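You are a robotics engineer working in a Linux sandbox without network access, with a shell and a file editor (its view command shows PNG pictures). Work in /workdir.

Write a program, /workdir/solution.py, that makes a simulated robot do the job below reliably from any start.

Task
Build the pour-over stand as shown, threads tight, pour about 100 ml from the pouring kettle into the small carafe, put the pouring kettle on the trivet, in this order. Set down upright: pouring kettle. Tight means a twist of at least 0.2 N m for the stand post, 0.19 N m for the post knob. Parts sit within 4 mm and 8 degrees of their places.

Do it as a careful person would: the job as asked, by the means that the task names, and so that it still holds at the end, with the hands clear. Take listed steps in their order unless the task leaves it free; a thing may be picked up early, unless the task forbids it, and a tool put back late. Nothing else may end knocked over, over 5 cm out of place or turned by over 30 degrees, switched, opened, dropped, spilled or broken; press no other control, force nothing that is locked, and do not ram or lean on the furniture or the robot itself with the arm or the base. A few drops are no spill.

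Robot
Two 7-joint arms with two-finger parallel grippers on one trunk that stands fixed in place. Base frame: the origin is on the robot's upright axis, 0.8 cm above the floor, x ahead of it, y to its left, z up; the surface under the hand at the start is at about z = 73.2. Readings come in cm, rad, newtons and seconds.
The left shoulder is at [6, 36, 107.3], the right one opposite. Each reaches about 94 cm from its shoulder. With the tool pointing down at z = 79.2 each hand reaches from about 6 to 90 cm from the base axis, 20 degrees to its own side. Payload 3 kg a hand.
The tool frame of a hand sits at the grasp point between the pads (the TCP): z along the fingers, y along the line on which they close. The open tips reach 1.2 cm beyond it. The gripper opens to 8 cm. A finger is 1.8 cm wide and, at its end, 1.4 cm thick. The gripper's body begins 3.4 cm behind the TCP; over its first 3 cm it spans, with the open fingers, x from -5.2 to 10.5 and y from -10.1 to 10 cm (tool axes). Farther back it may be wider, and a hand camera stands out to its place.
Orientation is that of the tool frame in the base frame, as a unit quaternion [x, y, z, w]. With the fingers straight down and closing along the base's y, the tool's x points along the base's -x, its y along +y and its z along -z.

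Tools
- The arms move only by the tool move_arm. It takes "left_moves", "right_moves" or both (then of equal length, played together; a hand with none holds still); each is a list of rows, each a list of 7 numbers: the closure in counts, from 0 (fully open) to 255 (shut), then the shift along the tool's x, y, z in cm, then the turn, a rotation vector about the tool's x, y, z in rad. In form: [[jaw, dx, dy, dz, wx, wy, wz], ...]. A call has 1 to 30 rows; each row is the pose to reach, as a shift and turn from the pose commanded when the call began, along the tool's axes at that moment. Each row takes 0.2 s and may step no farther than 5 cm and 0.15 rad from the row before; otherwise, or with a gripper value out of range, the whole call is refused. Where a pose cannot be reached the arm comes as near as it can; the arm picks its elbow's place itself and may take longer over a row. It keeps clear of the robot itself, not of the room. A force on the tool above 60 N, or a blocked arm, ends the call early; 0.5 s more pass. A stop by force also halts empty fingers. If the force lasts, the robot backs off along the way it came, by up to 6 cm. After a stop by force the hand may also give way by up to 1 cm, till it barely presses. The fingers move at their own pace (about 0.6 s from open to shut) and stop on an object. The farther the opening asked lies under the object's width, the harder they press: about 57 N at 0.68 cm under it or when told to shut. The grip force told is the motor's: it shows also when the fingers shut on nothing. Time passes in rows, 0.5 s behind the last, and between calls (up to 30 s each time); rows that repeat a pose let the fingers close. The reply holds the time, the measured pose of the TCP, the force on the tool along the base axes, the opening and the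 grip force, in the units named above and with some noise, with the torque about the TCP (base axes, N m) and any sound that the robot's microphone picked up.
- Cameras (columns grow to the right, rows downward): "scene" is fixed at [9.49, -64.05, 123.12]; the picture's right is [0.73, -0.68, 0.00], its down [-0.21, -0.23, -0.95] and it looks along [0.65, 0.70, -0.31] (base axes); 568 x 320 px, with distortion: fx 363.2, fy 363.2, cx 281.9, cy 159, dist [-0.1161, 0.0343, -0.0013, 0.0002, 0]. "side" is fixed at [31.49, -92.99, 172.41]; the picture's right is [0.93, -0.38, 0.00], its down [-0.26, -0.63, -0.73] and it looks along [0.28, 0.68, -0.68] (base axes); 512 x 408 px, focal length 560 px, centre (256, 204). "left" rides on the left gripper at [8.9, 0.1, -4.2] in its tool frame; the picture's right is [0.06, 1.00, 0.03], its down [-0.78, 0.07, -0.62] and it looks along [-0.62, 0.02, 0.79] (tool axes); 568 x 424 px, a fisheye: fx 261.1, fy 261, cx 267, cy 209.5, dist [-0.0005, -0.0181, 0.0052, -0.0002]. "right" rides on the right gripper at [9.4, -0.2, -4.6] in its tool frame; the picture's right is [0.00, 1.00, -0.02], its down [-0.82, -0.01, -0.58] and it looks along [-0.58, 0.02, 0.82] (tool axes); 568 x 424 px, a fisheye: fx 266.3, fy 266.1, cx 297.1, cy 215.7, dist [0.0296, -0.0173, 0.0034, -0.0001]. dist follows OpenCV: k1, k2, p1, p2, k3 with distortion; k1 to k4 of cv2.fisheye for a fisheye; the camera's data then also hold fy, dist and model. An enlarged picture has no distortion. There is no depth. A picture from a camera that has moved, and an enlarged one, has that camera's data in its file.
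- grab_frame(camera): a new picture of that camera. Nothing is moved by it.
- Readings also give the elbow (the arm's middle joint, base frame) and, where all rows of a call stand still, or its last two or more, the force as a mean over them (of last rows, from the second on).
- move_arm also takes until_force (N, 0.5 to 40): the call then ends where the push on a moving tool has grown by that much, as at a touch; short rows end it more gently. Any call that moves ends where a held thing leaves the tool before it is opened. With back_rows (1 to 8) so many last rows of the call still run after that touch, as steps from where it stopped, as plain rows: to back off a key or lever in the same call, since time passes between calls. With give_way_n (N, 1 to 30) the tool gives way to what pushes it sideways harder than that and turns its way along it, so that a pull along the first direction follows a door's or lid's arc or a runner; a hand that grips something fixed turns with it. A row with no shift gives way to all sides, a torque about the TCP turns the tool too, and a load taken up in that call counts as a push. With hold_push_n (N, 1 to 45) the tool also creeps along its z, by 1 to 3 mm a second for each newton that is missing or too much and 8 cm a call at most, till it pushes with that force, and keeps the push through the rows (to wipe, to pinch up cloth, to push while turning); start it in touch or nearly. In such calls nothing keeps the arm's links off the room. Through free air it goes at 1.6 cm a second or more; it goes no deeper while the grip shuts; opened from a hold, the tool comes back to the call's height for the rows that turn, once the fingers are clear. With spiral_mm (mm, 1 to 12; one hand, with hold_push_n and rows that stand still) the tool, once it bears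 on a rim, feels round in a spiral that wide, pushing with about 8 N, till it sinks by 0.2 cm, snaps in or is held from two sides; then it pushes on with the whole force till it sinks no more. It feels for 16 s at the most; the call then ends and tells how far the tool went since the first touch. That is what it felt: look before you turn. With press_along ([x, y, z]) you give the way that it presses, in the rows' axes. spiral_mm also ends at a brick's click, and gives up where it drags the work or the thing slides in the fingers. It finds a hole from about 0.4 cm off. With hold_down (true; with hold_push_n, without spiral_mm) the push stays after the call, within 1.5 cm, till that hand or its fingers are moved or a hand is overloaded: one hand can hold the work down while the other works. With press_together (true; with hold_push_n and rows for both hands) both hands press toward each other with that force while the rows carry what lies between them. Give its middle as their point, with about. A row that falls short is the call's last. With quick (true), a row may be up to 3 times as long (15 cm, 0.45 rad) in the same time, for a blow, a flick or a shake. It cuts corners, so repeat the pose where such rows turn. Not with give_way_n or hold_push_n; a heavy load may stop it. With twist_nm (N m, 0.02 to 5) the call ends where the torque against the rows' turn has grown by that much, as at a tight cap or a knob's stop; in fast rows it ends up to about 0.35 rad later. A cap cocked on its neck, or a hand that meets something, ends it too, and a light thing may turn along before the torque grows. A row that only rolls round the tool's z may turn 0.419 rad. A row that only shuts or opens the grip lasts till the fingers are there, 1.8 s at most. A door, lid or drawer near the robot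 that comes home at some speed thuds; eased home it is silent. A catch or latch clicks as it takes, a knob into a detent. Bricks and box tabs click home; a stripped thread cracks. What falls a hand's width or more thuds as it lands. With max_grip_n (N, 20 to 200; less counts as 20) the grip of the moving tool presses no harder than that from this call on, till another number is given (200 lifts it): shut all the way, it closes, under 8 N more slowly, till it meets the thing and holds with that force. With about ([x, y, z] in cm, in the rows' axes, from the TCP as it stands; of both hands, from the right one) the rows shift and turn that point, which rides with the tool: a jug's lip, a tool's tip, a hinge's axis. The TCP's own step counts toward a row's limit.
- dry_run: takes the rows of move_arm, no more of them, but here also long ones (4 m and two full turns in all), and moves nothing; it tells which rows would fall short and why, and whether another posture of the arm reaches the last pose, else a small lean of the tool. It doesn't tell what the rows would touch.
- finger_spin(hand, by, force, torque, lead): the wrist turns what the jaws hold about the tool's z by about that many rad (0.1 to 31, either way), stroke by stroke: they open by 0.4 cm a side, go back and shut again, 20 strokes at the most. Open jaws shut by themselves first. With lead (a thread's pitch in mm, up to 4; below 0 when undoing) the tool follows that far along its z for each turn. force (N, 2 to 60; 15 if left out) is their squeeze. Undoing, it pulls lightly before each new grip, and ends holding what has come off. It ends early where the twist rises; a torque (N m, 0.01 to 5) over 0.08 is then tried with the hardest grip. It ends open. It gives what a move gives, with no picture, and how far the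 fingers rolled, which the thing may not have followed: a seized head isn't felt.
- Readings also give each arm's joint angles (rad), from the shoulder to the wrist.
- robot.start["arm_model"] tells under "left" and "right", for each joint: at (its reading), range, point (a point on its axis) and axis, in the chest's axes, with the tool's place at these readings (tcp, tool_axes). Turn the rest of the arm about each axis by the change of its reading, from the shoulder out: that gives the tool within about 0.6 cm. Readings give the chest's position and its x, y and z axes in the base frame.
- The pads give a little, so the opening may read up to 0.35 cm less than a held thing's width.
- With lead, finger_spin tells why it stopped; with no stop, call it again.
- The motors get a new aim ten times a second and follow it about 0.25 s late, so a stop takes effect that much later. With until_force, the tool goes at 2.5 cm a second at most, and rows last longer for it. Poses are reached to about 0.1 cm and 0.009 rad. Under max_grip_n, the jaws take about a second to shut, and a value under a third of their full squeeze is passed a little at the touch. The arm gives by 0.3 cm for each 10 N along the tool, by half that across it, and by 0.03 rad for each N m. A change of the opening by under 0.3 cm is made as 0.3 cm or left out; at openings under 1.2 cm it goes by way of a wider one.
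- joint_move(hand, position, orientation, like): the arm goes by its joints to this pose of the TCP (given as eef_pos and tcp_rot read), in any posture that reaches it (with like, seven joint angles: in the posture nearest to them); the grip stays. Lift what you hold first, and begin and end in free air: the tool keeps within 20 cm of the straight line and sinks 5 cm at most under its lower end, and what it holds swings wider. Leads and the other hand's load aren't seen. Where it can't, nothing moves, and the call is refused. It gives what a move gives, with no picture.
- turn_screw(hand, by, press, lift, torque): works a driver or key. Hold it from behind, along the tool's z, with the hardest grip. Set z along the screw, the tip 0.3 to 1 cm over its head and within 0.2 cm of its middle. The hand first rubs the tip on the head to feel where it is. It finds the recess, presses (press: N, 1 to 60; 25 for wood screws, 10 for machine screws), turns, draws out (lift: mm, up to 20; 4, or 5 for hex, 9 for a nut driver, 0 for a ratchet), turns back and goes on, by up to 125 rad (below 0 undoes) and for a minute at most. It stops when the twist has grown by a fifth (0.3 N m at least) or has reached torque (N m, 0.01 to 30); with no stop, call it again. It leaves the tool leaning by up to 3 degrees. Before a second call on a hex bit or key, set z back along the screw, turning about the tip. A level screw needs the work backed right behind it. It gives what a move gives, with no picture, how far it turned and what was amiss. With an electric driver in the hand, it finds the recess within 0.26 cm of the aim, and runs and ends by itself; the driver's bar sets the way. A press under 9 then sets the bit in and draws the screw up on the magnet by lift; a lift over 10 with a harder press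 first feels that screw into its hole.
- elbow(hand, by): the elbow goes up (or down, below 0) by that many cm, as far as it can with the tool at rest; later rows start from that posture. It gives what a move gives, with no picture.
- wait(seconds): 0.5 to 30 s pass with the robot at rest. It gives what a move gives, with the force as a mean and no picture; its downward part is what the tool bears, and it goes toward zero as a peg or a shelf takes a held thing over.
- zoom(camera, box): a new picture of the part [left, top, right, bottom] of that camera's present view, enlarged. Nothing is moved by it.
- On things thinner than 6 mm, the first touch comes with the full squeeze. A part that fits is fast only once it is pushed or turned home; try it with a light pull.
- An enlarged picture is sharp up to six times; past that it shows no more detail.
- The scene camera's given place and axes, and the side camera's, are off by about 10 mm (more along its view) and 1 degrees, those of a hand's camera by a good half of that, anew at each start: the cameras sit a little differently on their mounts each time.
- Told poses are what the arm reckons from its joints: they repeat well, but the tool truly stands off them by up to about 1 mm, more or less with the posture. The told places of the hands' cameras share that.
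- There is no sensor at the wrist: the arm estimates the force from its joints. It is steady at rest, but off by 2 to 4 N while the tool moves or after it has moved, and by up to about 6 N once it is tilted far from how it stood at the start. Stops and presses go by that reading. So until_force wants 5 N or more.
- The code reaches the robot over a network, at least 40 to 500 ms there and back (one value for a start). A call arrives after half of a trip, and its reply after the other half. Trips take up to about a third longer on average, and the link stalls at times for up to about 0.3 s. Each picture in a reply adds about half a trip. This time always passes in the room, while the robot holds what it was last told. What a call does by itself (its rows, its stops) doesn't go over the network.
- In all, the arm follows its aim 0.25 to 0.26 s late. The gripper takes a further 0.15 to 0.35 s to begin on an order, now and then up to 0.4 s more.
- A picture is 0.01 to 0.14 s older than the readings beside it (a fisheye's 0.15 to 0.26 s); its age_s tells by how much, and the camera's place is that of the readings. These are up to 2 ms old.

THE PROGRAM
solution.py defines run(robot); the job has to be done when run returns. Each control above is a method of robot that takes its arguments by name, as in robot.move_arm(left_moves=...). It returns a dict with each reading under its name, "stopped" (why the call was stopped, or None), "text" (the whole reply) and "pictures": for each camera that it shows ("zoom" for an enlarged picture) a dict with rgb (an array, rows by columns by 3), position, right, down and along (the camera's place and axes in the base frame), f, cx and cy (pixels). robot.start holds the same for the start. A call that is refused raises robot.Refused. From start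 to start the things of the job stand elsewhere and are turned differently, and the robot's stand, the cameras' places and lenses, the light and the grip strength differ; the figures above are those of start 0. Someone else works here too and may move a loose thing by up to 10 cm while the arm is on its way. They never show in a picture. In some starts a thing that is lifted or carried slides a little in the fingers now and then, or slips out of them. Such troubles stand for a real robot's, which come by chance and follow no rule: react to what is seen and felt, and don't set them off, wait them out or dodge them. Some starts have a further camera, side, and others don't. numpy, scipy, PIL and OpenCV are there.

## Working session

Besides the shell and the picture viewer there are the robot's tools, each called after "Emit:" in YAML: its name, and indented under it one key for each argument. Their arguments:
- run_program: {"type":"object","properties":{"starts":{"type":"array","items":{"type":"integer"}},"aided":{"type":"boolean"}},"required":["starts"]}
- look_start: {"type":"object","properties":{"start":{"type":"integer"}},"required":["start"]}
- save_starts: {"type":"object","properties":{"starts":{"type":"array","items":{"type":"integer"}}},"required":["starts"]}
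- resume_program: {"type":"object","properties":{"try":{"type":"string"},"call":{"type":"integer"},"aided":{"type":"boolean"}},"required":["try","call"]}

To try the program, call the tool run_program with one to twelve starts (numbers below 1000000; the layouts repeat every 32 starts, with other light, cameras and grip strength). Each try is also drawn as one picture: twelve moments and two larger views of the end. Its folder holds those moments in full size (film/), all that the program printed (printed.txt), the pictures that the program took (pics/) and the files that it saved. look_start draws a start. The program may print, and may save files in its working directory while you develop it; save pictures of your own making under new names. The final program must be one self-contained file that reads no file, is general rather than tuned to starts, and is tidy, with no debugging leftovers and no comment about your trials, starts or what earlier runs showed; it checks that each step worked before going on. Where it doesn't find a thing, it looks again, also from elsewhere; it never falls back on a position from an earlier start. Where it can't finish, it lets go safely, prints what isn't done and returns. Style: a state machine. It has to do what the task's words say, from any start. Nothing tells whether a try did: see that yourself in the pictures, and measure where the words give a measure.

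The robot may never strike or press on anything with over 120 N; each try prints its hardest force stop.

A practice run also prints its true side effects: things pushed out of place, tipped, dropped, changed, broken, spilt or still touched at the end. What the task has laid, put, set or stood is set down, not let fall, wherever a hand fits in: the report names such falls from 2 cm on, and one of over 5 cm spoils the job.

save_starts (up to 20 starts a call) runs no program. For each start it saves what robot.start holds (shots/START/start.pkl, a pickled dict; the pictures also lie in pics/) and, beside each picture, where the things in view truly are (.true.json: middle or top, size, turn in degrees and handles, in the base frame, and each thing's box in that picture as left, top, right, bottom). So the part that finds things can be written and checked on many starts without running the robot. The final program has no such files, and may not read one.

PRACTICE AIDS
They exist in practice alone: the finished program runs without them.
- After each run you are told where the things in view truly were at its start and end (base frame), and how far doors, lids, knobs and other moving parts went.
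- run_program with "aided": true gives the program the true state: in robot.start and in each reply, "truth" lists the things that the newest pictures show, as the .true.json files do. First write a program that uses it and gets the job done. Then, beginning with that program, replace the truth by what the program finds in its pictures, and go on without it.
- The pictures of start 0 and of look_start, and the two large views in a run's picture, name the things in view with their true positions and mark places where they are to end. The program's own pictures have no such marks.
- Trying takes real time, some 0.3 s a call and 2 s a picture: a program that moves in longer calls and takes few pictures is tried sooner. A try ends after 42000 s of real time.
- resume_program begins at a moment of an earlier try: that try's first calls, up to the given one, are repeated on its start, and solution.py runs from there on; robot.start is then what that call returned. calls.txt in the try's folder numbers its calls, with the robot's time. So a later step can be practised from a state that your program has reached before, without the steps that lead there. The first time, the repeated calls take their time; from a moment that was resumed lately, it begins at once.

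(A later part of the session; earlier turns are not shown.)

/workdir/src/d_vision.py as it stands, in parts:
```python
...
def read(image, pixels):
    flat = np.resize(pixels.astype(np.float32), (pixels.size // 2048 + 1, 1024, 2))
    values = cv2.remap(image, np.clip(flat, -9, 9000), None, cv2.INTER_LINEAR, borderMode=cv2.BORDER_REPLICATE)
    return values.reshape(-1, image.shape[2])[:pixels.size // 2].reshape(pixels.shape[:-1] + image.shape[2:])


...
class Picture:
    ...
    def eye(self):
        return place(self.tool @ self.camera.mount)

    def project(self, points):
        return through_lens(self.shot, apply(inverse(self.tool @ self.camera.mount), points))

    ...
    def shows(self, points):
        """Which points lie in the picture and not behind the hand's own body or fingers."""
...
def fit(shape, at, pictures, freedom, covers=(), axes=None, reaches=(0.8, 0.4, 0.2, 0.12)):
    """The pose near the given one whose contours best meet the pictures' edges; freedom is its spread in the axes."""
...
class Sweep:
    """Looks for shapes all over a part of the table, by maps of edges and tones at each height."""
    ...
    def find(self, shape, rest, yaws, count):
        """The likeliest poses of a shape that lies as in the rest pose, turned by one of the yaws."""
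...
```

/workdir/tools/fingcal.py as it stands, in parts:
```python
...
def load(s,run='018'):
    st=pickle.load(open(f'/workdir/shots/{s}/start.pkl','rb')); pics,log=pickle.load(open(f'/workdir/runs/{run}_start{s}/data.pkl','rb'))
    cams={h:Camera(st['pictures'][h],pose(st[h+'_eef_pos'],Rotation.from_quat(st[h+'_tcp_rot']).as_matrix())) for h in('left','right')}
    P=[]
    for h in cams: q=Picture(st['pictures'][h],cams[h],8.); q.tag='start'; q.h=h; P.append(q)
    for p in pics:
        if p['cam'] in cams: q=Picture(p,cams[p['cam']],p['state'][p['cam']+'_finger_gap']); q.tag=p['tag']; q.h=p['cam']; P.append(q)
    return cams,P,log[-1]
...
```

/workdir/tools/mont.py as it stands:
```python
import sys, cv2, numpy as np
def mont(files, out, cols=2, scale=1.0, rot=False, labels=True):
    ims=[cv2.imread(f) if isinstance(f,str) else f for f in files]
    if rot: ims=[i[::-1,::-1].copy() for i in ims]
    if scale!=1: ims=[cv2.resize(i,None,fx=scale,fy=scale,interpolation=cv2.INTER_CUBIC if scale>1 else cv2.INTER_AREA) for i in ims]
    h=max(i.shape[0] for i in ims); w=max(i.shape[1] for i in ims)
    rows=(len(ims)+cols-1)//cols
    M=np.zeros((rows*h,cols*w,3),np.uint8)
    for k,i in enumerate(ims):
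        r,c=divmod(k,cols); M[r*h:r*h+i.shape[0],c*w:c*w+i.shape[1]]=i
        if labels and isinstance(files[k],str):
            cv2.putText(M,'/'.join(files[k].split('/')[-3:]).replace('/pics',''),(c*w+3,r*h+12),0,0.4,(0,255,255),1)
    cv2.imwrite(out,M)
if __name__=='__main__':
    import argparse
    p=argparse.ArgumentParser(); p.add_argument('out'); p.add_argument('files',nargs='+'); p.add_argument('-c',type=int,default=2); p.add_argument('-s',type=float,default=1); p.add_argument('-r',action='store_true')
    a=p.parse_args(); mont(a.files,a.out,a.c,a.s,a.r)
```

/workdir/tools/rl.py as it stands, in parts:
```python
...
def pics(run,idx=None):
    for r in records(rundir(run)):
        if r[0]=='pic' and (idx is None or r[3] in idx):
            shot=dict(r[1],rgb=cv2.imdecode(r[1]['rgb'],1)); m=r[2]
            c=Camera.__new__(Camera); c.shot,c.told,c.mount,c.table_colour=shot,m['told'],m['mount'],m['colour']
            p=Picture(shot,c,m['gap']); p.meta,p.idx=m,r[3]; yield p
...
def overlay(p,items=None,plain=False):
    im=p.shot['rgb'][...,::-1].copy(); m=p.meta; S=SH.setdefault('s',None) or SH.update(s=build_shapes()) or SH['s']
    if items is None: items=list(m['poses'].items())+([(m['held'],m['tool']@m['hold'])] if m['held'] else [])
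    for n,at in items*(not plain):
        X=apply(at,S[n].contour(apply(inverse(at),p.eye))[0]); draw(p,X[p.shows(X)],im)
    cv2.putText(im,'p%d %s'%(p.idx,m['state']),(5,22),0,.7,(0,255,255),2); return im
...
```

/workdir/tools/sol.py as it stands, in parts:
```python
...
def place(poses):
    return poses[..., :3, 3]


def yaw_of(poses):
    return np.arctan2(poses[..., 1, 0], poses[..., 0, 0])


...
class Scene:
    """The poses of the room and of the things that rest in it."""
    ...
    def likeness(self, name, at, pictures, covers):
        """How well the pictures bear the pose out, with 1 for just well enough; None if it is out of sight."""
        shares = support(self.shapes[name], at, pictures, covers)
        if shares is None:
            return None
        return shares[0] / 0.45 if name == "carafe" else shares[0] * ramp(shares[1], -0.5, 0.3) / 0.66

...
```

```bash
cd /workdir && cat src/g_planner.py src/z_dev.py tools/build.py
```

```text
from f_scene import *


# ---------------------------------------------------------------- planning

BACK_OFF, LIFT, CARRY_HEIGHT, MOST_TILT = 7.0, 4.0, 24.5, np.radians(44)
SPOUT_TIP = np.array([SPOUT[-1][0], 0, SPOUT[-1][1]])


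def strain(clearance, slack):
    """The cost of working with this much room (cm) and joint slack (rad); infinite where there is too little."""
    clearance, slack = np.minimum(clearance, 3) - 0.15, np.minimum(slack, 0.6) - 0.03
    return np.where((clearance > 0) & (slack > 0), 1 / (abs(clearance) + 0.1) + 0.25 / (abs(slack) + 0.02), np.inf)


def rise_over(name):
    """How high above its seat a thing is brought before it is set in."""
    return PARTS[name].thread + PARTS[name].entry + 3.2


class Planner:
    """Chooses grasps, postures, viewpoints and ways that keep clear of everything."""

    def __init__(self, scene, hands):
        self.scene, self.hands = scene, hands

    def other(self, hand):
        return self.hands[hand is self.hands[0]]

    def hand_room(self, tools, gap, but=()):
        """The hand's clearance at these poses; the finger tips may come close to the table."""
        balls, room = hand_balls(gap), [np.zeros(0)]
        for i in range(0, len(tools), 400):
            middles = apply(tools[i:i + 400], balls[:, :3])
            height = middles[..., 2] - balls[:, 3] - self.scene.table
            height[:, :-len(PALM)] += 1.5 * (height[:, :-len(PALM)] > 0.2)
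            room.append(np.minimum(height.min(1), self.scene.clearance(middles, balls[:, 3], but)))
        return np.concatenate(room)

    def load_room(self, name, poses, but=()):
        hull = self.scene.shapes[name].hull
        points = apply(poses, hull[thin_out(hull, 1.6)])
        return np.minimum(points[..., 2].min(1) - self.scene.table, self.scene.clearance(points, 0.3, [name, *but]))

    def arm_room(self, hand, q, alone=False):
        """The arm's clearance from the room, from the robot's body and, unless it is alone, from the other arm."""
        middles, radii = hand.chain.bulk(q)
        arm, size = middles[:, :len(FOREARM) + 3], radii[:len(FOREARM) + 3] + 0.5
        room = [self.scene.clearance(arm, size), (arm[..., 2] - size).min(1) - self.scene.table,
                (box_distance(middles[:, 2:], [-20, -44, 0], [15, 44, 118]) - radii[2:]).min(1)]
        if not alone:
            other = self.other(hand)
            (theirs,), sizes = other.chain.bulk(other.q[None])
            if other.held:
                hull = self.scene.shapes[other.held].hull
                load = apply(other.tool @ other.hold, hull[thin_out(hull, 6)])
                theirs, sizes = np.r_[theirs, load], np.r_[sizes, np.ones(len(load))]
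            room.append((norm(middles[:, :, None] - theirs) - radii[:, None] - sizes).min((1, 2)) / 2)
        return np.min(room, 0)

    def reach(self, hand, tools, gap, but=(), rise=0.0, back=0.0, alone=True):
        """Costs and postures (tools, tries) of being at these poses, with a way up and a way back from each."""
        legs = [shift(z=up * share) @ tools @ shift(z=-out * share)
                for up, out in ((rise, 0), (0, back)) if up or out for share in (0.4, 1)]
        room = self.hand_room(tools, gap, but)
        for leg in legs:
            room[room > 0.15] = np.minimum(room[room > 0.15], self.hand_room(leg[room > 0.15], gap, but))
        near = (room > 0.15) & (norm(apply(tools, [0, 0, -21]) - hand.chain.points[0]) < 82)
        cost, postures = np.full((len(tools), 6), np.inf), np.zeros((len(tools), 6, 7))
        if near.any():
            postures[near], slack = hand.chain.solve(tools[near])
            i, k = np.nonzero(slack > 0.03)
            i, slack = np.flatnonzero(near)[i], slack[i, k]
            if len(i):
                q = postures[i, k]
                for leg in legs[1::2]:
                    slack = np.minimum(slack, hand.chain.track(q, leg[i], 5)[1])
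                twist = 0.15 * abs(q[:, [2, 4]]).sum(1) + 0.03 * norm(q - hand.q)
                cost[i, k] = strain(np.minimum(room[i], self.arm_room(hand, q, alone)), slack) + twist
        return cost, postures

    def dislike(self, name):
        """What each grasp of a thing costs against the best one; infinite where the open hand would touch the thing."""
        part, balls = PARTS[name], hand_balls(PARTS[name].opening)
        room = (self.scene.shapes[name].distance(apply(part.grasps, balls[:, :3])) - balls[:, 3]).min(1)
        return np.where(room > -0.2, 1.2 * norm(part.grasps[:, :3, 2] - part.grasps[0, :3, 2]), np.inf)

    def handle(self, hand, name, poses, grasps, placing):
        """Costs and postures (grasps, poses, tries) of taking a thing up from these poses, or of setting it down there."""
        part = PARTS[name]
        tools = (poses @ grasps[:, None]).reshape(-1, 4, 4)
        but, rise = ([name, part.parent], rise_over(name)) if placing else ([name], LIFT)
        cost, postures = self.reach(hand, tools, part.opening, but, rise, BACK_OFF)
        return cost.reshape(len(grasps), len(poses), -1), postures.reshape(len(grasps), len(poses), -1, 7)

    def pouring(self, yaws, tilt):
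        """The kettle's poses at this tilt, with the spout's tip as low over the dripper's middle as it can be."""
        tilted = turn(y=tilt) @ pose(-SPOUT_TIP)
        points = apply(tilted, self.scene.shapes["kettle"].hull)
        height = max(0.9 - points[norm(points[:, :2]) < 5.3, 2].min(), 2.0)
        return pose(place(self.scene.seat("dripper")) + UP * (DRIPPER_TOP + height)) @ turn(z=yaws) @ tilted

    def level_ways(self, hand, postures, starts, grasps, goals, pour, extra=0.0):
        """The best way to carry the kettle upright from one of the starts to one of the goals, and to pour or let go.
        Gives its cost, the numbers of its start and goal, and the tool's poses up to a place over the goal."""
        s, g, long_way = (v.ravel() for v in np.mgrid[:len(starts), :len(goals), :2])
        swing = wrap(yaw_of(goals[g]) - yaw_of(starts[s]))
        swing -= 2 * np.pi * np.sign(swing) * long_way
        s, g, swing = s[abs(swing) < 4.5], g[abs(swing) < 4.5], swing[abs(swing) < 4.5]
        first = shift(z=np.maximum(self.scene.table + LIFT - starts[s, 2, 3], 0)) @ starts[s] @ grasps[s]
        last = shift(z=0.0 if pour else LIFT) @ goals[g] @ grasps[s]
        high = [shift(z=self.scene.table + CARRY_HEIGHT - (end @ inverse(grasps[s]))[:, 2, 3]) @ end for end in (first, last)]
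        high = [pose(unit((hand.chain.points[0] - place(top)) * [1, 1, 0]) * abs(top - end)[:, 2, 3:] * 0.25) @ top
                for top, end in zip(high, (first, last))]
        unturned = pose(place(high[1])) @ turn(z=-swing) @ pose(rotation=high[1][:, :3, :3])
        way = [blend(first, high[0], share) for share in np.linspace(0, 1, 5)]
        for share in np.linspace(0, 1, 13)[1:]:
            between = blend(high[0], unturned, share)
            way.append(pose(place(between)) @ turn(z=swing * share) @ pose(rotation=between[:, :3, :3]))
        way += [blend(high[1], last, share) for share in np.linspace(0, 1, 5)[1:]]
        if pour:
            tail = [self.pouring(yaw_of(goals[g]), tilt) @ grasps[s] for tilt in np.linspace(0, MOST_TILT, 6)[1:]]
        else:
            tail = [goals[g] @ grasps[s] @ shift(z=-BACK_OFF * share) for share in (0, 0.5, 1)]
        tools = np.stack(way + tail, 1)
        q, slack = np.tile(postures[s, None], (1, tools.shape[1], 1)), np.ones(len(s))
        for k in range(tools.shape[1]):
            live = slack > 0.03
            if live.any():
                q[live, k], now = hand.chain.track(q[live, k - 1], tools[live, k], 3)
                slack[live] = np.minimum(slack[live], now)
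        effort = 0.08 * norm(np.diff(q, axis=1)).sum(1) + np.broadcast_to(extra, (len(starts), len(goals)))[s, g]
        hope, best = strain(3, slack) + effort, (np.inf, 0, 0, None)
        for i in np.argsort(hope)[:250]:
            if hope[i] + 0.3 < best[0]:
                loads = tools[i] @ inverse(grasps[s[i]])
                room = min(self.hand_room(tools[i], PARTS["kettle"].opening, ["kettle"]).min(),
                           self.load_room("kettle", loads[:len(way) - 4 * pour]).min(), self.arm_room(hand, q[i], True).min(),
                           self.load_room("kettle", loads, ["dripper"]).min() if pour else 3)
                if (cost := strain(room, slack[i]) + effort[i]) < best[0]:
                    best = cost, s[i], g[i], tools[i, :len(way)]
        return best

    def goals(self, name, pour):
        """The poses in which a thing may be brought to its place."""
        if pour:
            return self.pouring(np.arange(24) * np.pi / 12, 0.0)
        return shift(z=PARTS[name].thread) @ self.scene.seat(name) @ all_round(1 if name == "brass arm" else 24)

    def transfer(self, hand, name, taking, goals, extra, final, pour):
        """The cheapest way for a hand to bring a thing to one of the goals: cost, grasp, posture and the goal's number."""
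        part, at = PARTS[name], self.scene.poses[name]
        cost, postures, turns = taking
        if name == "kettle":
            g, t, k = np.unravel_index(np.argsort(cost, None), cost.shape)
            unlike = np.sort(np.unique(np.c_[g, np.round(postures[g, t, k] / 2)], axis=0, return_index=True)[1])
            g, t, k = (v[unlike][np.isfinite(cost[g, t, k][unlike])][:20] for v in (g, t, k))
            total, i, goal, _ = self.level_ways(hand, postures[g, t, k], at @ turns[t], part.grasps[g], goals, pour,
                                                cost[g, t, k, None] + extra)
            return total, part.grasps[g[i]], postures[g[i], t[i], k[i]], goal
        total = cost.min((1, 2))[:, None] + self.setting(hand, name, goals, final) + extra
        g, goal = np.unravel_index(total.argmin(), total.shape)
        t, k = np.unravel_index(cost[g].argmin(), cost.shape[1:])
        return total[g, goal], turns[t] @ part.grasps[g], postures[g, t, k], goal

    def setting(self, hand, name, goals, final):
        """The costs (grasps, goals) of setting a thing down."""
        part = PARTS[name]
        count = 1 if final and part.thread else len(part.grasps)
        cost = np.full((len(part.grasps), len(goals)), np.inf)
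        cost[:count] = self.handle(hand, name, goals, part.grasps[:count], final)[0].min(2)
        return cost

    def grasp(self, name, pour, shunned):
        """How to take a thing: the hand, the grasp, the posture, and where to put it down to take it anew, if it must be."""
        part, at = PARTS[name], self.scene.poses[name]
        turns, taking = all_round(24 if part.round else 1), {}
        for hand in self.hands:
            cost, postures = self.handle(hand, name, at @ turns, part.grasps, False)
            for its_hand, posture in shunned:
                cost += 3.0 * (its_hand is hand) * (norm(postures - posture) < 0.6)
            if np.isfinite(cost.min()):
                taking[hand] = cost + self.dislike(name)[:, None, None], postures, turns
        goals = self.goals(name, pour)
        plans = [(*self.transfer(hand, name, taking[hand], goals, 0.0, True, pour)[:3], hand, None) for hand in taking]
        if plans and min(plan[0] for plan in plans) > 8 and len(places := self.scene.free_places(name)):
            stops = places.reshape(-1, 4, 4)
            onward = np.min([self.setting(hand, name, stops, False) + self.dislike(name)[:, None]
                             + self.setting(hand, name, goals[::3], True).min(1)[:, None] for hand in self.hands], (0, 1))
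            if part.round:
                onward = np.repeat(onward.reshape(places.shape[:2]).min(1), places.shape[1])
            onward[~self.scene.stands_free(name, stops)] = np.inf
            for hand in taking:
                *plan, stop = self.transfer(hand, name, taking[hand], stops, onward + 3, False, False)
                plans.append((*plan, hand, places[stop // places.shape[1]] if part.round else stops[stop:stop + 1]))
        cost, grasp, posture, hand, stops = min(plans, key=lambda plan: plan[0], default=[np.inf] * 5)
        if not np.isfinite(cost):
            raise Trouble(f"no way was found to take the {name}", name)
        self.last_cost = cost  # DEV
        return hand, grasp, posture, stops

    def cheapest(self, cost, postures, tools, purpose):
        i, k = np.unravel_index(cost.argmin(), cost.shape)
        if not np.isfinite(cost[i, k]):
            raise Trouble(f"no way was found to {purpose}")
        self.last_cost = cost[i, k]  # DEV
        return tools[i], postures[i, k]

    def viewpoint(self, hand, target, distances, slopes, earlier=(), subject=()):
        """A tool pose and posture from which the camera sees the target freely, away from the earlier eyes."""
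        far, slope, bearing, roll = (v.ravel() for v in np.meshgrid(
            distances, np.radians(slopes), np.arange(18) * np.pi / 9, np.arange(4) * np.pi / 2))
        gaze = heading(bearing) * np.cos(slope)[:, None] - UP * np.sin(slope)[:, None]
        eyes = target - gaze * far[:, None]
        tools = frame(eyes, gaze, UP) @ turn(z=roll) @ turn(y=0.4) @ pose(-place(hand.camera.mount))
        cost, postures = self.reach(hand, tools, 8, alone=False)
        sight = self.scene.clearance(target + (eyes - target)[:, None] * np.linspace(0.15, 0.8, 14)[:, None], 0, subject)
        cost += 3 * ramp(sight, 4.5, 1)[:, None]
        for eye in earlier:
            cost += 2 * ramp(norm(unit(eye - target) + gaze), 0.6, 0)[:, None]
        return self.cheapest(cost, postures, tools, "look at the work")

    def backstop(self, hand):
        """A pose in which shut fingers bar the brass arm's ring from turning along with the knob."""
        bearing, slope, roll = (np.radians(v.ravel()) for v in np.meshgrid([-15, 0, 15, 30, 45], [3, 15, 27], range(-90, 91, 30)))
        tools = frame(0 * UP, heading(np.pi / 2 + bearing) * np.cos(slope)[:, None] - UP * np.sin(slope)[:, None], -UP) @ turn(z=roll)
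        corners = apply(tools, [(x, y, 1.2) for x in (-0.7, 0.7) for y in (-1.3, 1.3)])
        ahead = heading(np.pi / 2 + bearing)
        tools = pose([SPAN, 0, 0.3] - ahead * (2.95 + np.sum(corners * ahead[:, None], -1).max(1))[:, None]
                     - UP * corners[..., 2].mean(1)[:, None] * 0.5) @ tools
        palm = apply(tools, PALM[:, :3])
        swept = (np.maximum(norm(palm[..., :2]) - 11.2, 6.5 - palm[..., 2]) - PALM[:, 3]).min(1)
        tools = self.scene.seat("brass arm") @ tools
        cost, postures = self.reach(hand, tools, 0, ["brass arm"], back=BACK_OFF, alone=False)
        cost += (strain(swept + 1, 1) + abs(bearing - 0.2) + 0.5 * abs(roll))[:, None]
        return self.cheapest(cost, postures, tools, "steady the brass arm")

    def route(self, hand, goal):
        """Postures that lead to the goal posture by straight moves of the joints, through free air."""
        chain, ends = hand.chain, np.array([hand.q, goal])
        tools = chain.forward(ends)[0]
        inward = unit(([25, 0, 0] + 0.5 * chain.points[0] - place(tools)) * [1, 1, 0])
        nodes = [ends, [(turned, -0.3, 0, 1.8, 0, 1.5, ends[:, 6].mean()) for turned in (-0.5, 0, 0.5)]]
        for offset in (UP + 0.1 * inward, UP + inward, 0.3 * UP + inward, 0.5 * UP - tools[:, :3, 2]):
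            q = ends
            for far in (6, 13, 20, 28):
                q, slack = chain.track(q, pose(unit(offset) * far) @ tools, 5)
                nodes.append(q[slack > 0.03])
        nodes = np.concatenate(nodes)

        def room(q):
            poses = chain.forward(q)[0]
            least = np.minimum(self.hand_room(poses, hand.gap), self.arm_room(hand, q))
            return np.minimum(least, self.load_room(hand.held, poses @ hand.hold)) if hand.held else least

        def risk(a, b):
            length = abs(a - b) @ [70, 70, 50, 55, 25, 25, 12] + 1e-6
            q = a + (b - a) * np.linspace(0, 1, int(length / 3) + 3)[:, None]
            free, low = room(q), ramp(chain.forward(q)[0][:, 2, 3] - self.scene.table, 16, 8)
            if free.min() < min(1.0, free[0] - 0.1, free[-1] - 0.1):
                return np.inf
            return length * np.mean(0.12 * np.maximum(3.5 - free, 0) ** 2 + 0.1 * low)

        nodes = nodes[(room(nodes) > 1.0) | (np.arange(len(nodes)) < 2)]
        cost, known = 1.2 + 2 * norm(nodes[:, None] - nodes), set()
        while True:
            before = csgraph.dijkstra(cost, indices=0, return_predecessors=True)[1]
            if before[1] < 0:
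                raise Trouble(f"no free way was found for the {hand.side} arm")
            path = [1]
            while path[0]:
                path.insert(0, before[path[0]])
            unknown = [(a, b) for a, b in zip(path, path[1:]) if (a, b) not in known]
            if not unknown:
                return nodes[path]
            for a, b in unknown:
                cost[a, b] += risk(nodes[a], nodes[b])
                known.add((a, b))
# dev only: recorder, log and resume
import pickle, time, sys, os, traceback
np.set_printoptions(suppress=True, precision=2, linewidth=200)
TN = {'cork pad':'cork pad','carafe':'small carafe','brass arm':'brass arm','dripper':'cone dripper','post':'stand post','knob':'post knob','kettle':'pouring kettle','trivet':'trivet','base':'stand base'}
class D: log = None; rec = None; job = None; truth = {}; calls = 0; pic = -1; t = 0
def truth_error(name, at):
    t = D.truth.get(TN.get(name))
    return None if t is None else apply(at, D.job.scene.shapes[name].middle) - t['centre']
def dev(tag, **k):
    if D.log is None: return
    pickle.dump(('dev', tag, dict(k), D.pic), D.rec)
    if 'at' in k: k['err'] = truth_error(k['name'], k.pop('at'))
    print('   ', tag, 'p%d' % D.pic, *[f'{n}={np.round(v, 2) if isinstance(v, (float, np.ndarray, list)) else v}'.replace('name=', '') for n, v in k.items() if v is not None], file=D.log, flush=True)
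class Recorder:
    def __init__(s, robot): s.robot, s.start, s.Refused = robot, robot.start, robot.Refused
    def __getattr__(s, name):
        def call(**k):
            try: r = getattr(s.robot, name)(**k)
            except s.Refused as e: print('    REFUSED', name, e, file=D.log, flush=True); raise
            D.calls += 1; t0 = D.t; D.t = r.get('time_s', D.t); q = {a: b for a, b in r.items() if a != 'pictures'}
            for c, p in (r.get('pictures') or {}).items():
                D.pic += 1; D.truth = {t['name']: t for t in r.get('truth') or [] if 'centre' in t}
                h = D.job.hands[k['camera'] == 'right']; j = D.job
                pickle.dump(('pic', dict(p, rgb=cv2.imencode('.png', p['rgb'])[1]), dict(side=h.side, gap=h.gap, told=h.camera.told, mount=h.camera.mount, colour=h.camera.table_colour, state=j.state.name, step=j.todo[:1], poses=dict(j.scene.poses), built=list(j.scene.built), held=j.hand.held, hold=j.hand.hold, tool=j.hand.tool, truth=D.truth), D.pic), D.rec)
            pickle.dump(('call', name, k, q), D.rec); D.rec.flush()
            odd = {a: b for a, b in q.items() if 'out of reach' in a or 'stops so far' in a or 'sound' in a or 'heard' in a or a == 'fingers rolled'}
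            if name == 'joint_move':
                e = abs(np.array(r[k['hand'] + '_joint angles']) - k['like']).max()
                if e > 0.15: odd['posture off'] = round(e, 2)
            if odd or (r.get('stopped') and 'as much as was asked' not in r['stopped']): print('    !', name, k.get('by', ''), (r.get('stopped') or '')[:130], odd, file=D.log, flush=True)
            return r
        return call
def snapshot(job):
    return dict(job={k: v for k, v in vars(job).items() if k not in ('robot', 'scene', 'hands', 'planner', 'finger_pictures', 'hand', 'shunned', 'state', 'advance')}, state=job.state.name, hand=job.hands.index(job.hand),
                scene={k: v for k, v in vars(job.scene).items() if k != 'shapes'}, hands=[({k: v for k, v in vars(h).items() if k not in ('robot', 'chain', 'camera', 'reply')}, h.camera.mount, h.camera.table_colour) for h in job.hands])
def restore(job, s):
    vars(job).update(s['job']); vars(job.scene).update(s['scene']); job.state = State[s['state']]; job.hand = job.hands[s['hand']]
    for h, (v, m, c) in zip(job.hands, s['hands']): vars(h).update(v); h.camera.mount, h.camera.table_colour = m, c
def records(run):
    with open(f'/workdir/runs/{run}/rec.pkl', 'rb') as f:
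        while True:
            try: yield pickle.load(f)
            except Exception: return
def run(robot):
    D.log, D.rec = open('log.txt', 'w'), open('rec.pkl', 'wb'); rb = Recorder(robot); snap = None; D.t = robot.start['time_s']
    if D.t > 0:
        for r in [r for run in OPT['resume'].split(',') for r in records(run) if r[0] in ('start', 'snap')]:
            if r[0] == 'start': rb.start = r[1]
            if r[0] == 'snap' and r[1] <= D.t + 0.05 and (snap is None or r[1] > snap[1]): snap = r
    pickle.dump(('start', rb.start), D.rec)
    job = D.job = Job(rb)
    if snap: restore(job, snap[2]); D.calls = snap[3]; [h.note(robot.start) for h in job.hands]
    advance = job.advance
    def traced():
        pickle.dump(('snap', D.t, snapshot(job), D.calls), D.rec)
        if OPT.get('until', '').replace('-', ' ') in (job.state.name, *job.todo[:1]): job.todo = []; return State.END
        print(job.state.name, job.todo[:1], job.hand.side, 'via' * (job.stops is not None), 'call', D.calls, 't', D.t, 'cpu %.0f' % time.process_time(), 'cost %.1f' % getattr(job.planner, 'last_cost', 0), file=D.log, flush=True)
        n = job.troubles; s = advance()
        return s
    job.advance = traced
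    class Tee:
        def write(s, t): out.write(t); D.log.write(t)
        def flush(s): out.flush(); D.log.flush()
    out, sys.stdout = sys.stdout, Tee()
    if 'exp' in OPT: exec(open('/workdir/tmp/' + OPT['exp']).read(), globals()); job.run = lambda: exp(job)
    try: job.run(); print('poured %.0f' % job.poured, 'cpu %.0f' % time.process_time())
    except Exception: print(traceback.format_exc()[-900:])
    finally: sys.stdout = out; D.log.close(); D.rec.close()
"""build.py [dev] [key=value ...] [out=FILE]"""
import sys,re,glob
dev='dev' in sys.argv; opt=dict(a.split('=') for a in sys.argv[1:] if '=' in a)
parts=[re.sub(r'^from [a-h]_\w+ import \*\n','',open(f).read(),flags=re.M).strip('\n') for f in sorted(glob.glob('/workdir/src/[a-h]_*.py'))]
s='\n\n\n'.join(parts)+'\n'
if dev: s='import os; os.environ["OPENBLAS_NUM_THREADS"]="1"\n'+s+f'\nOPT={opt}\n'+open('/workdir/src/z_dev.py').read()
else: s=re.sub(r'^.*# DEV\n','',s,flags=re.M)
open(opt.get('out','/workdir/solution.py'),'w').write(s)
if dev: open('/workdir/tools/sol.py','w').write(s)
compile(s,'solution.py','exec'); print(len(s.splitlines()),'lines')
```

```bash
cd /workdir && cat tools/rl.py tools/surv.py tools/plan1.py tools/ed.py tools/calls.py
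```

```text
"""helpers on recorded runs"""
import sys,glob; sys.path.insert(0,'/workdir/tools')
from sol import *
from mont import mont
def rundir(a): return os.path.basename(sorted(glob.glob('/workdir/runs/'+(a.replace(':','_start') if ':' in a else a+'*')))[0])
class Fake:
    Refused=KeyError
    def __init__(s,st): s.start=st
SH={}
def job_at(run,call=None,state=None,step=None):
    """the Job as it was at the (last) snapshot with this call no., or the first with that state/step"""
    snap=None
    for r in records(rundir(run)):
        if r[0]=='start': st=r[1]
        if r[0]=='snap' and (call is None or r[3]==call) and state in (None,r[2]['state']) and step in (None,*r[2]['job']['todo'][:1]):
            snap=r
            if state or step: break
    job=D.job=Job(Fake(st)); job.scene.shapes=SH.setdefault('s',job.scene.shapes); restore(job,snap[2]); return job
def pics(run,idx=None):
    for r in records(rundir(run)):
        if r[0]=='pic' and (idx is None or r[3] in idx):
            shot=dict(r[1],rgb=cv2.imdecode(r[1]['rgb'],1)); m=r[2]
            c=Camera.__new__(Camera); c.shot,c.told,c.mount,c.table_colour=shot,m['told'],m['mount'],m['colour']
            p=Picture(shot,c,m['gap']); p.meta,p.idx=m,r[3]; yield p
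def draw(p,pts,im,col=(255,0,255)):
    for u in p.project(pts):
        if np.all(abs(u)<2000): cv2.circle(im,tuple(int(round(v*8)) for v in u),4,col,-1,cv2.LINE_AA,3)
def overlay(p,items=None,plain=False):
    im=p.shot['rgb'][...,::-1].copy(); m=p.meta; S=SH.setdefault('s',None) or SH.update(s=build_shapes()) or SH['s']
    if items is None: items=list(m['poses'].items())+([(m['held'],m['tool']@m['hold'])] if m['held'] else [])
    for n,at in items*(not plain):
        X=apply(at,S[n].contour(apply(inverse(at),p.eye))[0]); draw(p,X[p.shows(X)],im)
    cv2.putText(im,'p%d %s'%(p.idx,m['state']),(5,22),0,.7,(0,255,255),2); return im
if __name__=='__main__':
    # rl.py RUN i,j,k cols scale [plain]
    idx=[int(v) for v in sys.argv[2].split(',')]
    mont([overlay(p,plain='plain' in sys.argv) for p in pics(sys.argv[1],idx)],'/workdir/tmp/a.png',int(sys.argv[3]),float(sys.argv[4]))
"""surv.py RUN... : errors of the scene at the first PLAN (or last) snapshot against shots truth"""
from rl import *
import json
def truth(s):
    T={}
    for f in glob.glob(f'/workdir/shots/{s%32}/pics/000_*.true.json'):
        for t in json.load(open(f))['things']:
            c=t.get('centre') or t.get('top')
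            if c: T[t['name']]=np.array(c)
    return T
if __name__=='__main__':
  for a in sys.argv[1:]:
    for d in sorted(glob.glob(f'/workdir/runs/{a}_*'),key=lambda d:int(d.split('start')[1])):
        s=int(d.split('start')[1]); T=truth(s); job=job_at(f'{a}:{s}',state='PLAN') if any(r[0]=='snap' and r[2]['state']=='PLAN' for r in records(os.path.basename(d))) else job_at(f'{a}:{s}'); sc=job.scene
        m=[l.split('merit=')[1].strip() for l in open(d+'/log.txt') if 'merit=' in l and 'room' in l][:3]
        print(s,*m,end=' ')
        if 'room' in sc.poses:
            R=inverse(sc.poses['room']); print('z%.2f'%(sc.table-T['cork pad'][2]+.7),place(R@sc.poses['base'])[:2].round(1),place(R@sc.poses['leaflet'])[:2].round(1),np.degrees(yaw_of(R@sc.poses['leaflet'])).round(),*['%s %.1f'%(n,e) for n in LOOSE for e in [norm(apply(sc.poses[n],sc.shapes[n].middle)[:2]-T[TN[n]][:2]) if n in sc.poses else 99] if e>.25],end='')
        print()
# offline planner test on the shown layouts (true poses)
import sys,json,glob; sys.path.insert(0,'/workdir/tools')
from sol import *
class Fake:
    Refused=KeyError
    def __init__(s,st): s.start=st
def setup(s):
    st=pickle.load(open(f'/workdir/shots/{s}/start.pkl','rb')); job=Job(Fake(st)); sc=job.scene
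    f=f'/workdir/data/scene{s}.pkl'
    if os.path.exists(f): sc.poses=pickle.load(open(f,'rb'))
    return job
if __name__=='__main__':
    job=setup(0); S=job.scene.shapes; print(len(FINGER),len(PALM))
    for n,p in PARTS.items():
        b=hand_balls(p.opening); d=S[n].distance(apply(p.grasps,b[:,:3]))-b[:,3]; z=(apply(p.grasps,b[:,:3])[...,2]-b[:,3]).min(1)
        print(n,'\n finger',d[:,:-len(PALM)].min(1),'\n palm',d[:,-len(PALM):].min(1)+.5,'\n z',z)
def sub(f,a,b,n=1):
    f='/workdir/src/'+f if not f.startswith(('/','tools','src')) else f
    s=open(f).read(); assert s.count(a)>=1,(f,a); assert n!=1 or s.count(a)==1,('many',f,a); open(f,'w').write(s.replace(a,b))
import re
def replace_def(f,name,new):
    """replaces a METHOD (or removes it if new is empty)"""
    f='/workdir/src/'+f; s=open(f).read()
    m=re.search(r'^( +)def '+name+r'\(.*?(?=^\1(def |@|# ---)|^\S|\Z)',s,flags=re.M|re.S); assert m,name
    tail=m.group(0)[len(m.group(0).rstrip()):]
    open(f,'w').write(s[:m.start()]+(new.strip('\n')+tail if new else '')+s[m.end():])
"""calls.py RUN first last [full]"""
import sys; sys.path.insert(0,'/workdir/tools')
from sol import *
import glob
run=os.path.basename(glob.glob('/workdir/runs/'+sys.argv[1]+('' if 'start' in sys.argv[1] else '*'))[0]); a,b=int(sys.argv[2]),int(sys.argv[3]); n=0
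for r in records(run):
    if r[0]=='snap': n=r[3]
    if r[0]=='call':
        n+=1
        if a<=n<=b:
            name,k,q=r[1:]
            s='left' if 'left' in str(k.get('hand',''))+str(list(k))+str(k.get('camera')) else 'right'
            if 'L' in sys.argv: s='left'
            if 'R' in sys.argv: s='right'
            if 'full' in sys.argv: print(n,name,{x:y for x,y in k.items() if 'moves' not in x},q['text']); continue
            print(n,name,s[0],*[f'{x}={y}' for x,y in k.items() if x in('by','torque','until_force','twist_nm','max_grip_n','spiral_mm')],'t',q.get('time_s'),*[q.get(f'{s}_{x}') for x in ('eef_pos','force','torque','finger_gap')],(q.get('stopped') or '')[:40])
```

```bash
cd /workdir && ls runs | tail -20; cat runs/034_start8/log.txt | head -40; cat runs/035_start13/log.txt | head -20; cd tools; python - <<'E'
from rl import *
for p in pics('034:8'): print(p.idx,p.meta['state'],p.meta['side'],p.shot['rgb'].shape,end=' | ')
E
```

```text
029_start10
030_start10
031_start10
032_start10
033_start10
034_start0
034_start1
034_start11
034_start12
034_start2
034_start3
034_start4
034_start5
034_start6
034_start7
034_start8
034_start9
035_start13
035_start14
035_start15
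CALIBRATE ['cork pad'] left  call 0 t 0.0 cpu 1 cost 0.0
    room p7 base merit=[1.23 1.12 1.12 1.24]
    room p7 room merit=[1.18 1.18 0.71 1.19]
    room p7 leaflet merit=[0.73 0.68 0.69 0.7 ]
Trouble in CALIBRATE: the leaflet was not found
RECOVER ['cork pad'] left  call 16 t 13.1 cpu 3 cost 0.0
CALIBRATE ['cork pad'] left  call 16 t 13.1 cpu 3 cost 0.0
    room p15 base merit=[1.14 1.23 1.14 1.24]
    room p15 room merit=[1.28 1.32 0.7  1.27]
    room p15 leaflet merit=[0.9  0.85 0.92 0.88]
SURVEY ['cork pad'] left  call 34 t 34.1 cpu 6 cost 0.0
SEARCH ['cork pad'] left  call 55 t 66.2 cpu 13 cost 0.9
Trouble in SEARCH: not found: kettle
RECOVER ['cork pad'] left  call 79 t 109.4 cpu 20 cost 1.9
SEARCH ['cork pad'] left  call 80 t 112.2 cpu 20 cost 1.9
Trouble in SEARCH: not found: kettle
RECOVER ['cork pad'] left  call 104 t 148.7 cpu 26 cost 1.9
SEARCH ['cork pad'] left  call 105 t 151.5 cpu 26 cost 1.9
Trouble in SEARCH: not found: kettle
RECOVER ['cork pad'] left  call 129 t 189.7 cpu 33 cost 1.9
SEARCH ['cork pad'] left  call 130 t 192.7 cpu 33 cost 1.9
Trouble in SEARCH: not found: kettle
RECOVER ['cork pad'] left  call 154 t 229.7 cpu 41 cost 1.9
SEARCH ['cork pad'] left  call 155 t 232.6 cpu 41 cost 1.9
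Trouble in SEARCH: not found: kettle
RECOVER ['cork pad'] left  call 179 t 270.8 cpu 48 cost 1.9
SEARCH ['cork pad'] left  call 180 t 273.7 cpu 48 cost 1.9
Trouble in SEARCH: not found: kettle
RECOVER ['cork pad'] left  call 204 t 311.6 cpu 54 cost 1.9
SEARCH ['cork pad'] left  call 205 t 314.4 cpu 54 cost 1.9
Trouble in SEARCH: not found: kettle
LET_GO ['cork pad'] left  call 229 t 351.0 cpu 61 cost 1.9
PARK ['cork pad'] left  call 229 t 351.0 cpu 61 cost 1.9
Not done: lay the cork pad in the base
Not done: stand the carafe on the pad
Not done: screw the post onto the base
Not done: put the brass arm on the post
Not done: screw the knob onto the post
Not done: set the dripper in the ring
Not done: pour 100 ml into the carafe
CALIBRATE ['cork pad'] left  call 0 t 0.0 cpu 0 cost 0.0
    room p7 base merit=[0.98 0.89 0.91 0.75]
    room p7 room merit=[1.28 1.29 1.13 0.96]
    room p7 leaflet merit=[0.77 0.53 0.52 0.54]
Trouble in CALIBRATE: the leaflet was not found
RECOVER ['cork pad'] left  call 16 t 11.7 cpu 3 cost 0.0
CALIBRATE ['cork pad'] left  call 16 t 11.7 cpu 3 cost 0.0
    room p15 base merit=[1.22 1.12 1.22 0.89]
    room p15 room merit=[1.3  1.23 0.93 0.88]
    room p15 leaflet merit=[0.66 0.56 0.59 0.59]
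Trouble in CALIBRATE: the leaflet was not found
RECOVER ['cork pad'] left  call 34 t 29.4 cpu 5 cost 0.0
CALIBRATE ['cork pad'] left  call 34 t 29.4 cpu 5 cost 0.0
    room p23 base merit=[1.03 0.95 0.57 1.03]
    room p23 room merit=[1.29 1.11 0.92 1.01]
    room p23 leaflet merit=[0.7  0.69 0.62 0.65]
Trouble in CALIBRATE: the leaflet was not found
RECOVER ['cork pad'] left  call 52 t 47.0 cpu 8 cost 0.0
CALIBRATE ['cork pad'] left  call 52 t 47.0 cpu 8 cost 0.0
    room p31 base merit=[1.18 1.09 0.67 1.19]
0 CALIBRATE left (568, 568, 3) | 1 CALIBRATE left (568, 568, 3) | 2 CALIBRATE left (568, 568, 3) | 3 CALIBRATE left (424, 568, 3) | 4 CALIBRATE right (568, 568, 3) | 5 CALIBRATE right (568, 568, 3) | 6 CALIBRATE right (568, 568, 3) | 7 CALIBRATE right (424, 568, 3) | 8 CALIBRATE left (568, 568, 3) | 9 CALIBRATE left (568, 568, 3) | 10 CALIBRATE left (568, 568, 3) | 11 CALIBRATE left (424, 568, 3) | 12 CALIBRATE right (568, 568, 3) | 13 CALIBRATE right (568, 568, 3) | 14 CALIBRATE right (568, 568, 3) | 15 CALIBRATE right (424, 568, 3) | 16 SURVEY left (568, 568, 3) | 17 SURVEY left (568, 568, 3) | 18 SURVEY left (568, 568, 3) | 19 SURVEY left (568, 568, 3) | 20 SURVEY right (568, 568, 3) | 21 SURVEY right (568, 568, 3) | 22 SURVEY right (568, 568, 3) | 23 SURVEY right (568, 568, 3) | 24 SEARCH right (568, 568, 3) | 25 SEARCH right (568, 568, 3) | 26 SEARCH right (568, 568, 3) | 27 SEARCH right (568, 568, 3) | 28 SEARCH right (568, 568, 3) | 29 SEARCH right (568, 568, 3) | 30 SEARCH right (568, 568, 3) | 31 SEARCH right (568, 568, 3) | 32 SEARCH right (568, 568, 3) | 33 SEARCH right (568, 568, 3) | 34 SEARCH right (568, 568, 3) | 35 SEARCH right (568, 568, 3) | 36 SEARCH right (568, 568, 3) | 37 SEARCH right (568, 568, 3) | 38 SEARCH right (568, 568, 3) | 39 SEARCH right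 (568, 568, 3) | 40 SEARCH right (568, 568, 3) | 41 SEARCH right (568, 568, 3) | 42 SEARCH right (568, 568, 3) | 43 SEARCH right (568, 568, 3) | 44 SEARCH right (568, 568, 3) | 45 SEARCH right (568, 568, 3) | 46 SEARCH right (568, 568, 3) | 47 SEARCH right (568, 568, 3) | 48 SEARCH right (568, 568, 3) | 49 SEARCH right (568, 568, 3) | 50 SEARCH right (568, 568, 3) | 51 SEARCH right (568, 568, 3) | 52 SEARCH right (568, 568, 3) | 53 SEARCH right (568, 568, 3) | 54 SEARCH right (568, 568, 3) | 55 SEARCH right (568, 568, 3) | 56 SEARCH right (568, 568, 3) | 57 SEARCH right (568, 568, 3) | 58 SEARCH right (568, 568, 3) | 59 SEARCH right (568, 568, 3) | 60 SEARCH right (568, 568, 3) | 61 SEARCH right (568, 568, 3) | 62 SEARCH right (568, 568, 3) | 63 SEARCH right (568, 568, 3) | 64 SEARCH right (568, 568, 3) | 65 SEARCH right (568, 568, 3) | 
```

```bash
cd /workdir/tools; python - <<'E'
from rl import *
ims=[overlay(p,plain=True) for r in ('034:8','035:13') for p in pics(r,[3,7])]
mont(ims,'/workdir/tmp/a.png',2,1.0)
E
```

```text
(no output)
```

View /workdir/tmp/a.png

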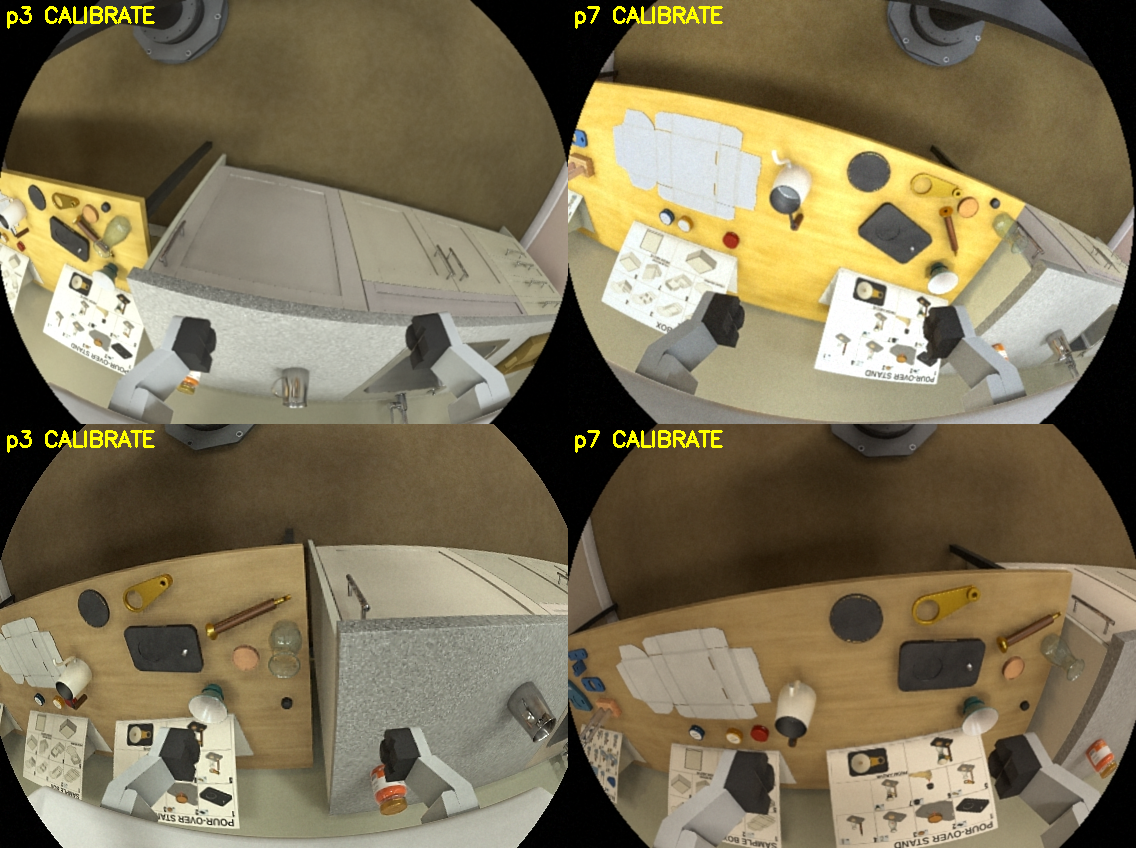

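```bash
cd /workdir/tools; python - <<'E'
import json,glob
for s in range(16):
    T={}
    for f in glob.glob(f'/workdir/shots/{s}/pics/000_*.true.json'):
        for t in json.load(open(f))['things']: T[t['name']]=t
    if s==0: print(list(T))
    print(s,[(n,t.get('size'),t.get('centre')) for n,t in T.items() if 'leaf' in n or 'instr' in n], T['pouring kettle'].get('size'),T['small carafe'].get('size'),T['cone dripper'].get('size'))
E
python - <<'E'
import sys; sys.path.insert(0,'/workdir/tools')
from rl import *
ims=[]
for r in ('034:8','035:13'):
    P=list(pics(r,[3,7])); sc=Scene(); 
    mid=np.r_[np.mean([place(p.tool)[:2] for p in P],0)+[10,0],73.8]
    spots = mid + np.mgrid[-12:16, -25:15, 0:1].reshape(3, -1).T
    for picture in P:
        colours = read(picture.colours(1), picture.project(spots[picture.shows(spots)]))
        picture.camera.table_colour = np.median(colours[colours[:, 2] > np.median(colours[:, 2])], 0)
    items=[]
    for name, span, yaws in (("base", 48, np.arange(48) * np.pi / 24), ("room", 70, np.arange(-0.5, 0.5, 0.035)),("leaflet", 70, np.arange(-0.6, 0.6, 0.035))):
        shape, sweep = sc.shapes[name], Sweep(P, mid - span, mid + span, mid[2], 0.8, 1.1)
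        poses = [fit(shape, at, P, (3, 3, name == "base", 0, 0, 0.15), reaches=(1.8, 0.9, 0.5, 0.3)) for at in sweep.find(shape, np.eye(4), yaws, 4)]
        merit = [sc.likeness(name, at, P, ()) or 0 for at in poses]
        print(name,[(place(a).round(1),np.degrees(yaw_of(a)).round()) for a in poses],np.round(merit,2))
        items.append((name,poses[np.argmax(merit)])); mid=place(items[0][1])
    ims+=[overlay(p,items) for p in P]
mont(ims,'/workdir/tmp/a.png',2,1.0)
E
```

```text
['cork pad', 'small carafe', 'brass arm', 'cone dripper', 'stand post', 'post knob', 'pouring kettle', 'trivet']
0 [] [20.8, 8.4, 10.2] [6.7, 6.5, 12.3] [9.4, 9.2, 7.1]
1 [] [20.8, 8.4, 10.2] [6.7, 6.5, 12.3] [9.4, 9.2, 7.1]
2 [] [20.8, 8.4, 10.2] [6.7, 6.5, 12.3] [9.4, 9.2, 7.1]
3 [] [20.8, 8.4, 10.2] [6.7, 6.5, 12.3] [9.4, 9.2, 7.1]
4 [] [20.8, 8.4, 10.2] [6.7, 6.5, 12.3] [9.4, 9.2, 7.1]
5 [] [20.8, 8.4, 10.2] [6.7, 6.5, 12.3] [9.4, 9.2, 7.1]
6 [] [20.8, 8.4, 10.2] [6.7, 6.5, 12.3] [9.4, 9.2, 7.1]
7 [] [20.8, 8.4, 10.2] [6.7, 6.5, 12.3] [9.4, 9.2, 7.1]
8 [] [20.8, 8.4, 10.2] [6.7, 6.5, 12.3] [9.4, 9.2, 7.1]
9 [] [20.8, 8.4, 10.2] [6.7, 6.5, 12.3] [9.4, 9.2, 7.1]
10 [] [20.8, 8.4, 10.2] [6.7, 6.5, 12.3] [9.4, 9.2, 7.1]
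11 [] [20.8, 8.4, 10.2] [6.7, 6.5, 12.3] [9.4, 9.2, 7.1]
12 [] [20.8, 8.4, 10.2] [6.7, 6.5, 12.3] [9.4, 9.2, 7.1]
13 [] [20.8, 8.4, 10.2] [6.7, 6.5, 12.3] [9.4, 9.2, 7.1]
14 [] [20.8, 8.4, 10.2] [6.7, 6.5, 12.3] [9.4, 9.2, 7.1]
15 [] [20.8, 8.4, 10.2] [6.7, 6.5, 12.3] [9.4, 9.2, 7.1]
base [(array([ 73. , -25.6,  73.1]), np.float64(-126.0)), (array([ 73.1, -25.6,  73. ]), np.float64(53.0)), (array([ 73.1, -25.6,  73. ]), np.float64(53.0)), (array([ 73. , -25.6,  73.1]), np.float64(-126.0))] [1.23 1.12 1.12 1.24]
room [(array([61.7, 12.9, 73.1]), np.float64(-16.0)), (array([61.7, 12.9, 73.1]), np.float64(-16.0)), (array([58.8, 12. , 73.1]), np.float64(-13.0)), (array([61.7, 12.9, 73.1]), np.float64(-16.0))] [1.18 1.18 0.7  1.18]
leaflet [(array([ 48. , -36.8,  73.1]), np.float64(-15.0)), (array([ 49.5, -31. ,  73.1]), np.float64(-15.0)), (array([ 46.9, -41. ,  73.1]), np.float64(-15.0)), (array([ 48.4, -35.2,  73.1]), np.float64(-15.0))] [0.71 0.66 0.69 0.7 ]
base [(array([76.4,  2.8, 74.5]), np.float64(-90.0)), (array([76.5,  2.8, 74.5]), np.float64(90.0)), (array([77.3,  2. , 73.4]), np.float64(-90.0)), (array([75.5,  2.8, 74.5]), np.float64(90.0))] [0.98 0.89 0.92 0.65]
room [(array([54.5, 34.4, 74.5]), np.float64(4.0)), (array([54.5, 34.5, 74.5]), np.float64(4.0)), (array([54.8, 34.7, 74.5]), np.float64(3.0)), (array([53.9, 37.1, 74.5]), np.float64(4.0))] [1.25 1.3  1.16 0.96]
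leaflet [(array([56. , 13.3, 74.5]), np.float64(4.0)), (array([ 36.6, -26.8,  74.5]), np.float64(4.0)), (array([ 35.9, -15.6,  74.5]), np.float64(4.0)), (array([ 36.1, -18.8,  74.5]), np.float64(4.0))] [0.78 0.51 0.54 0.54]
```

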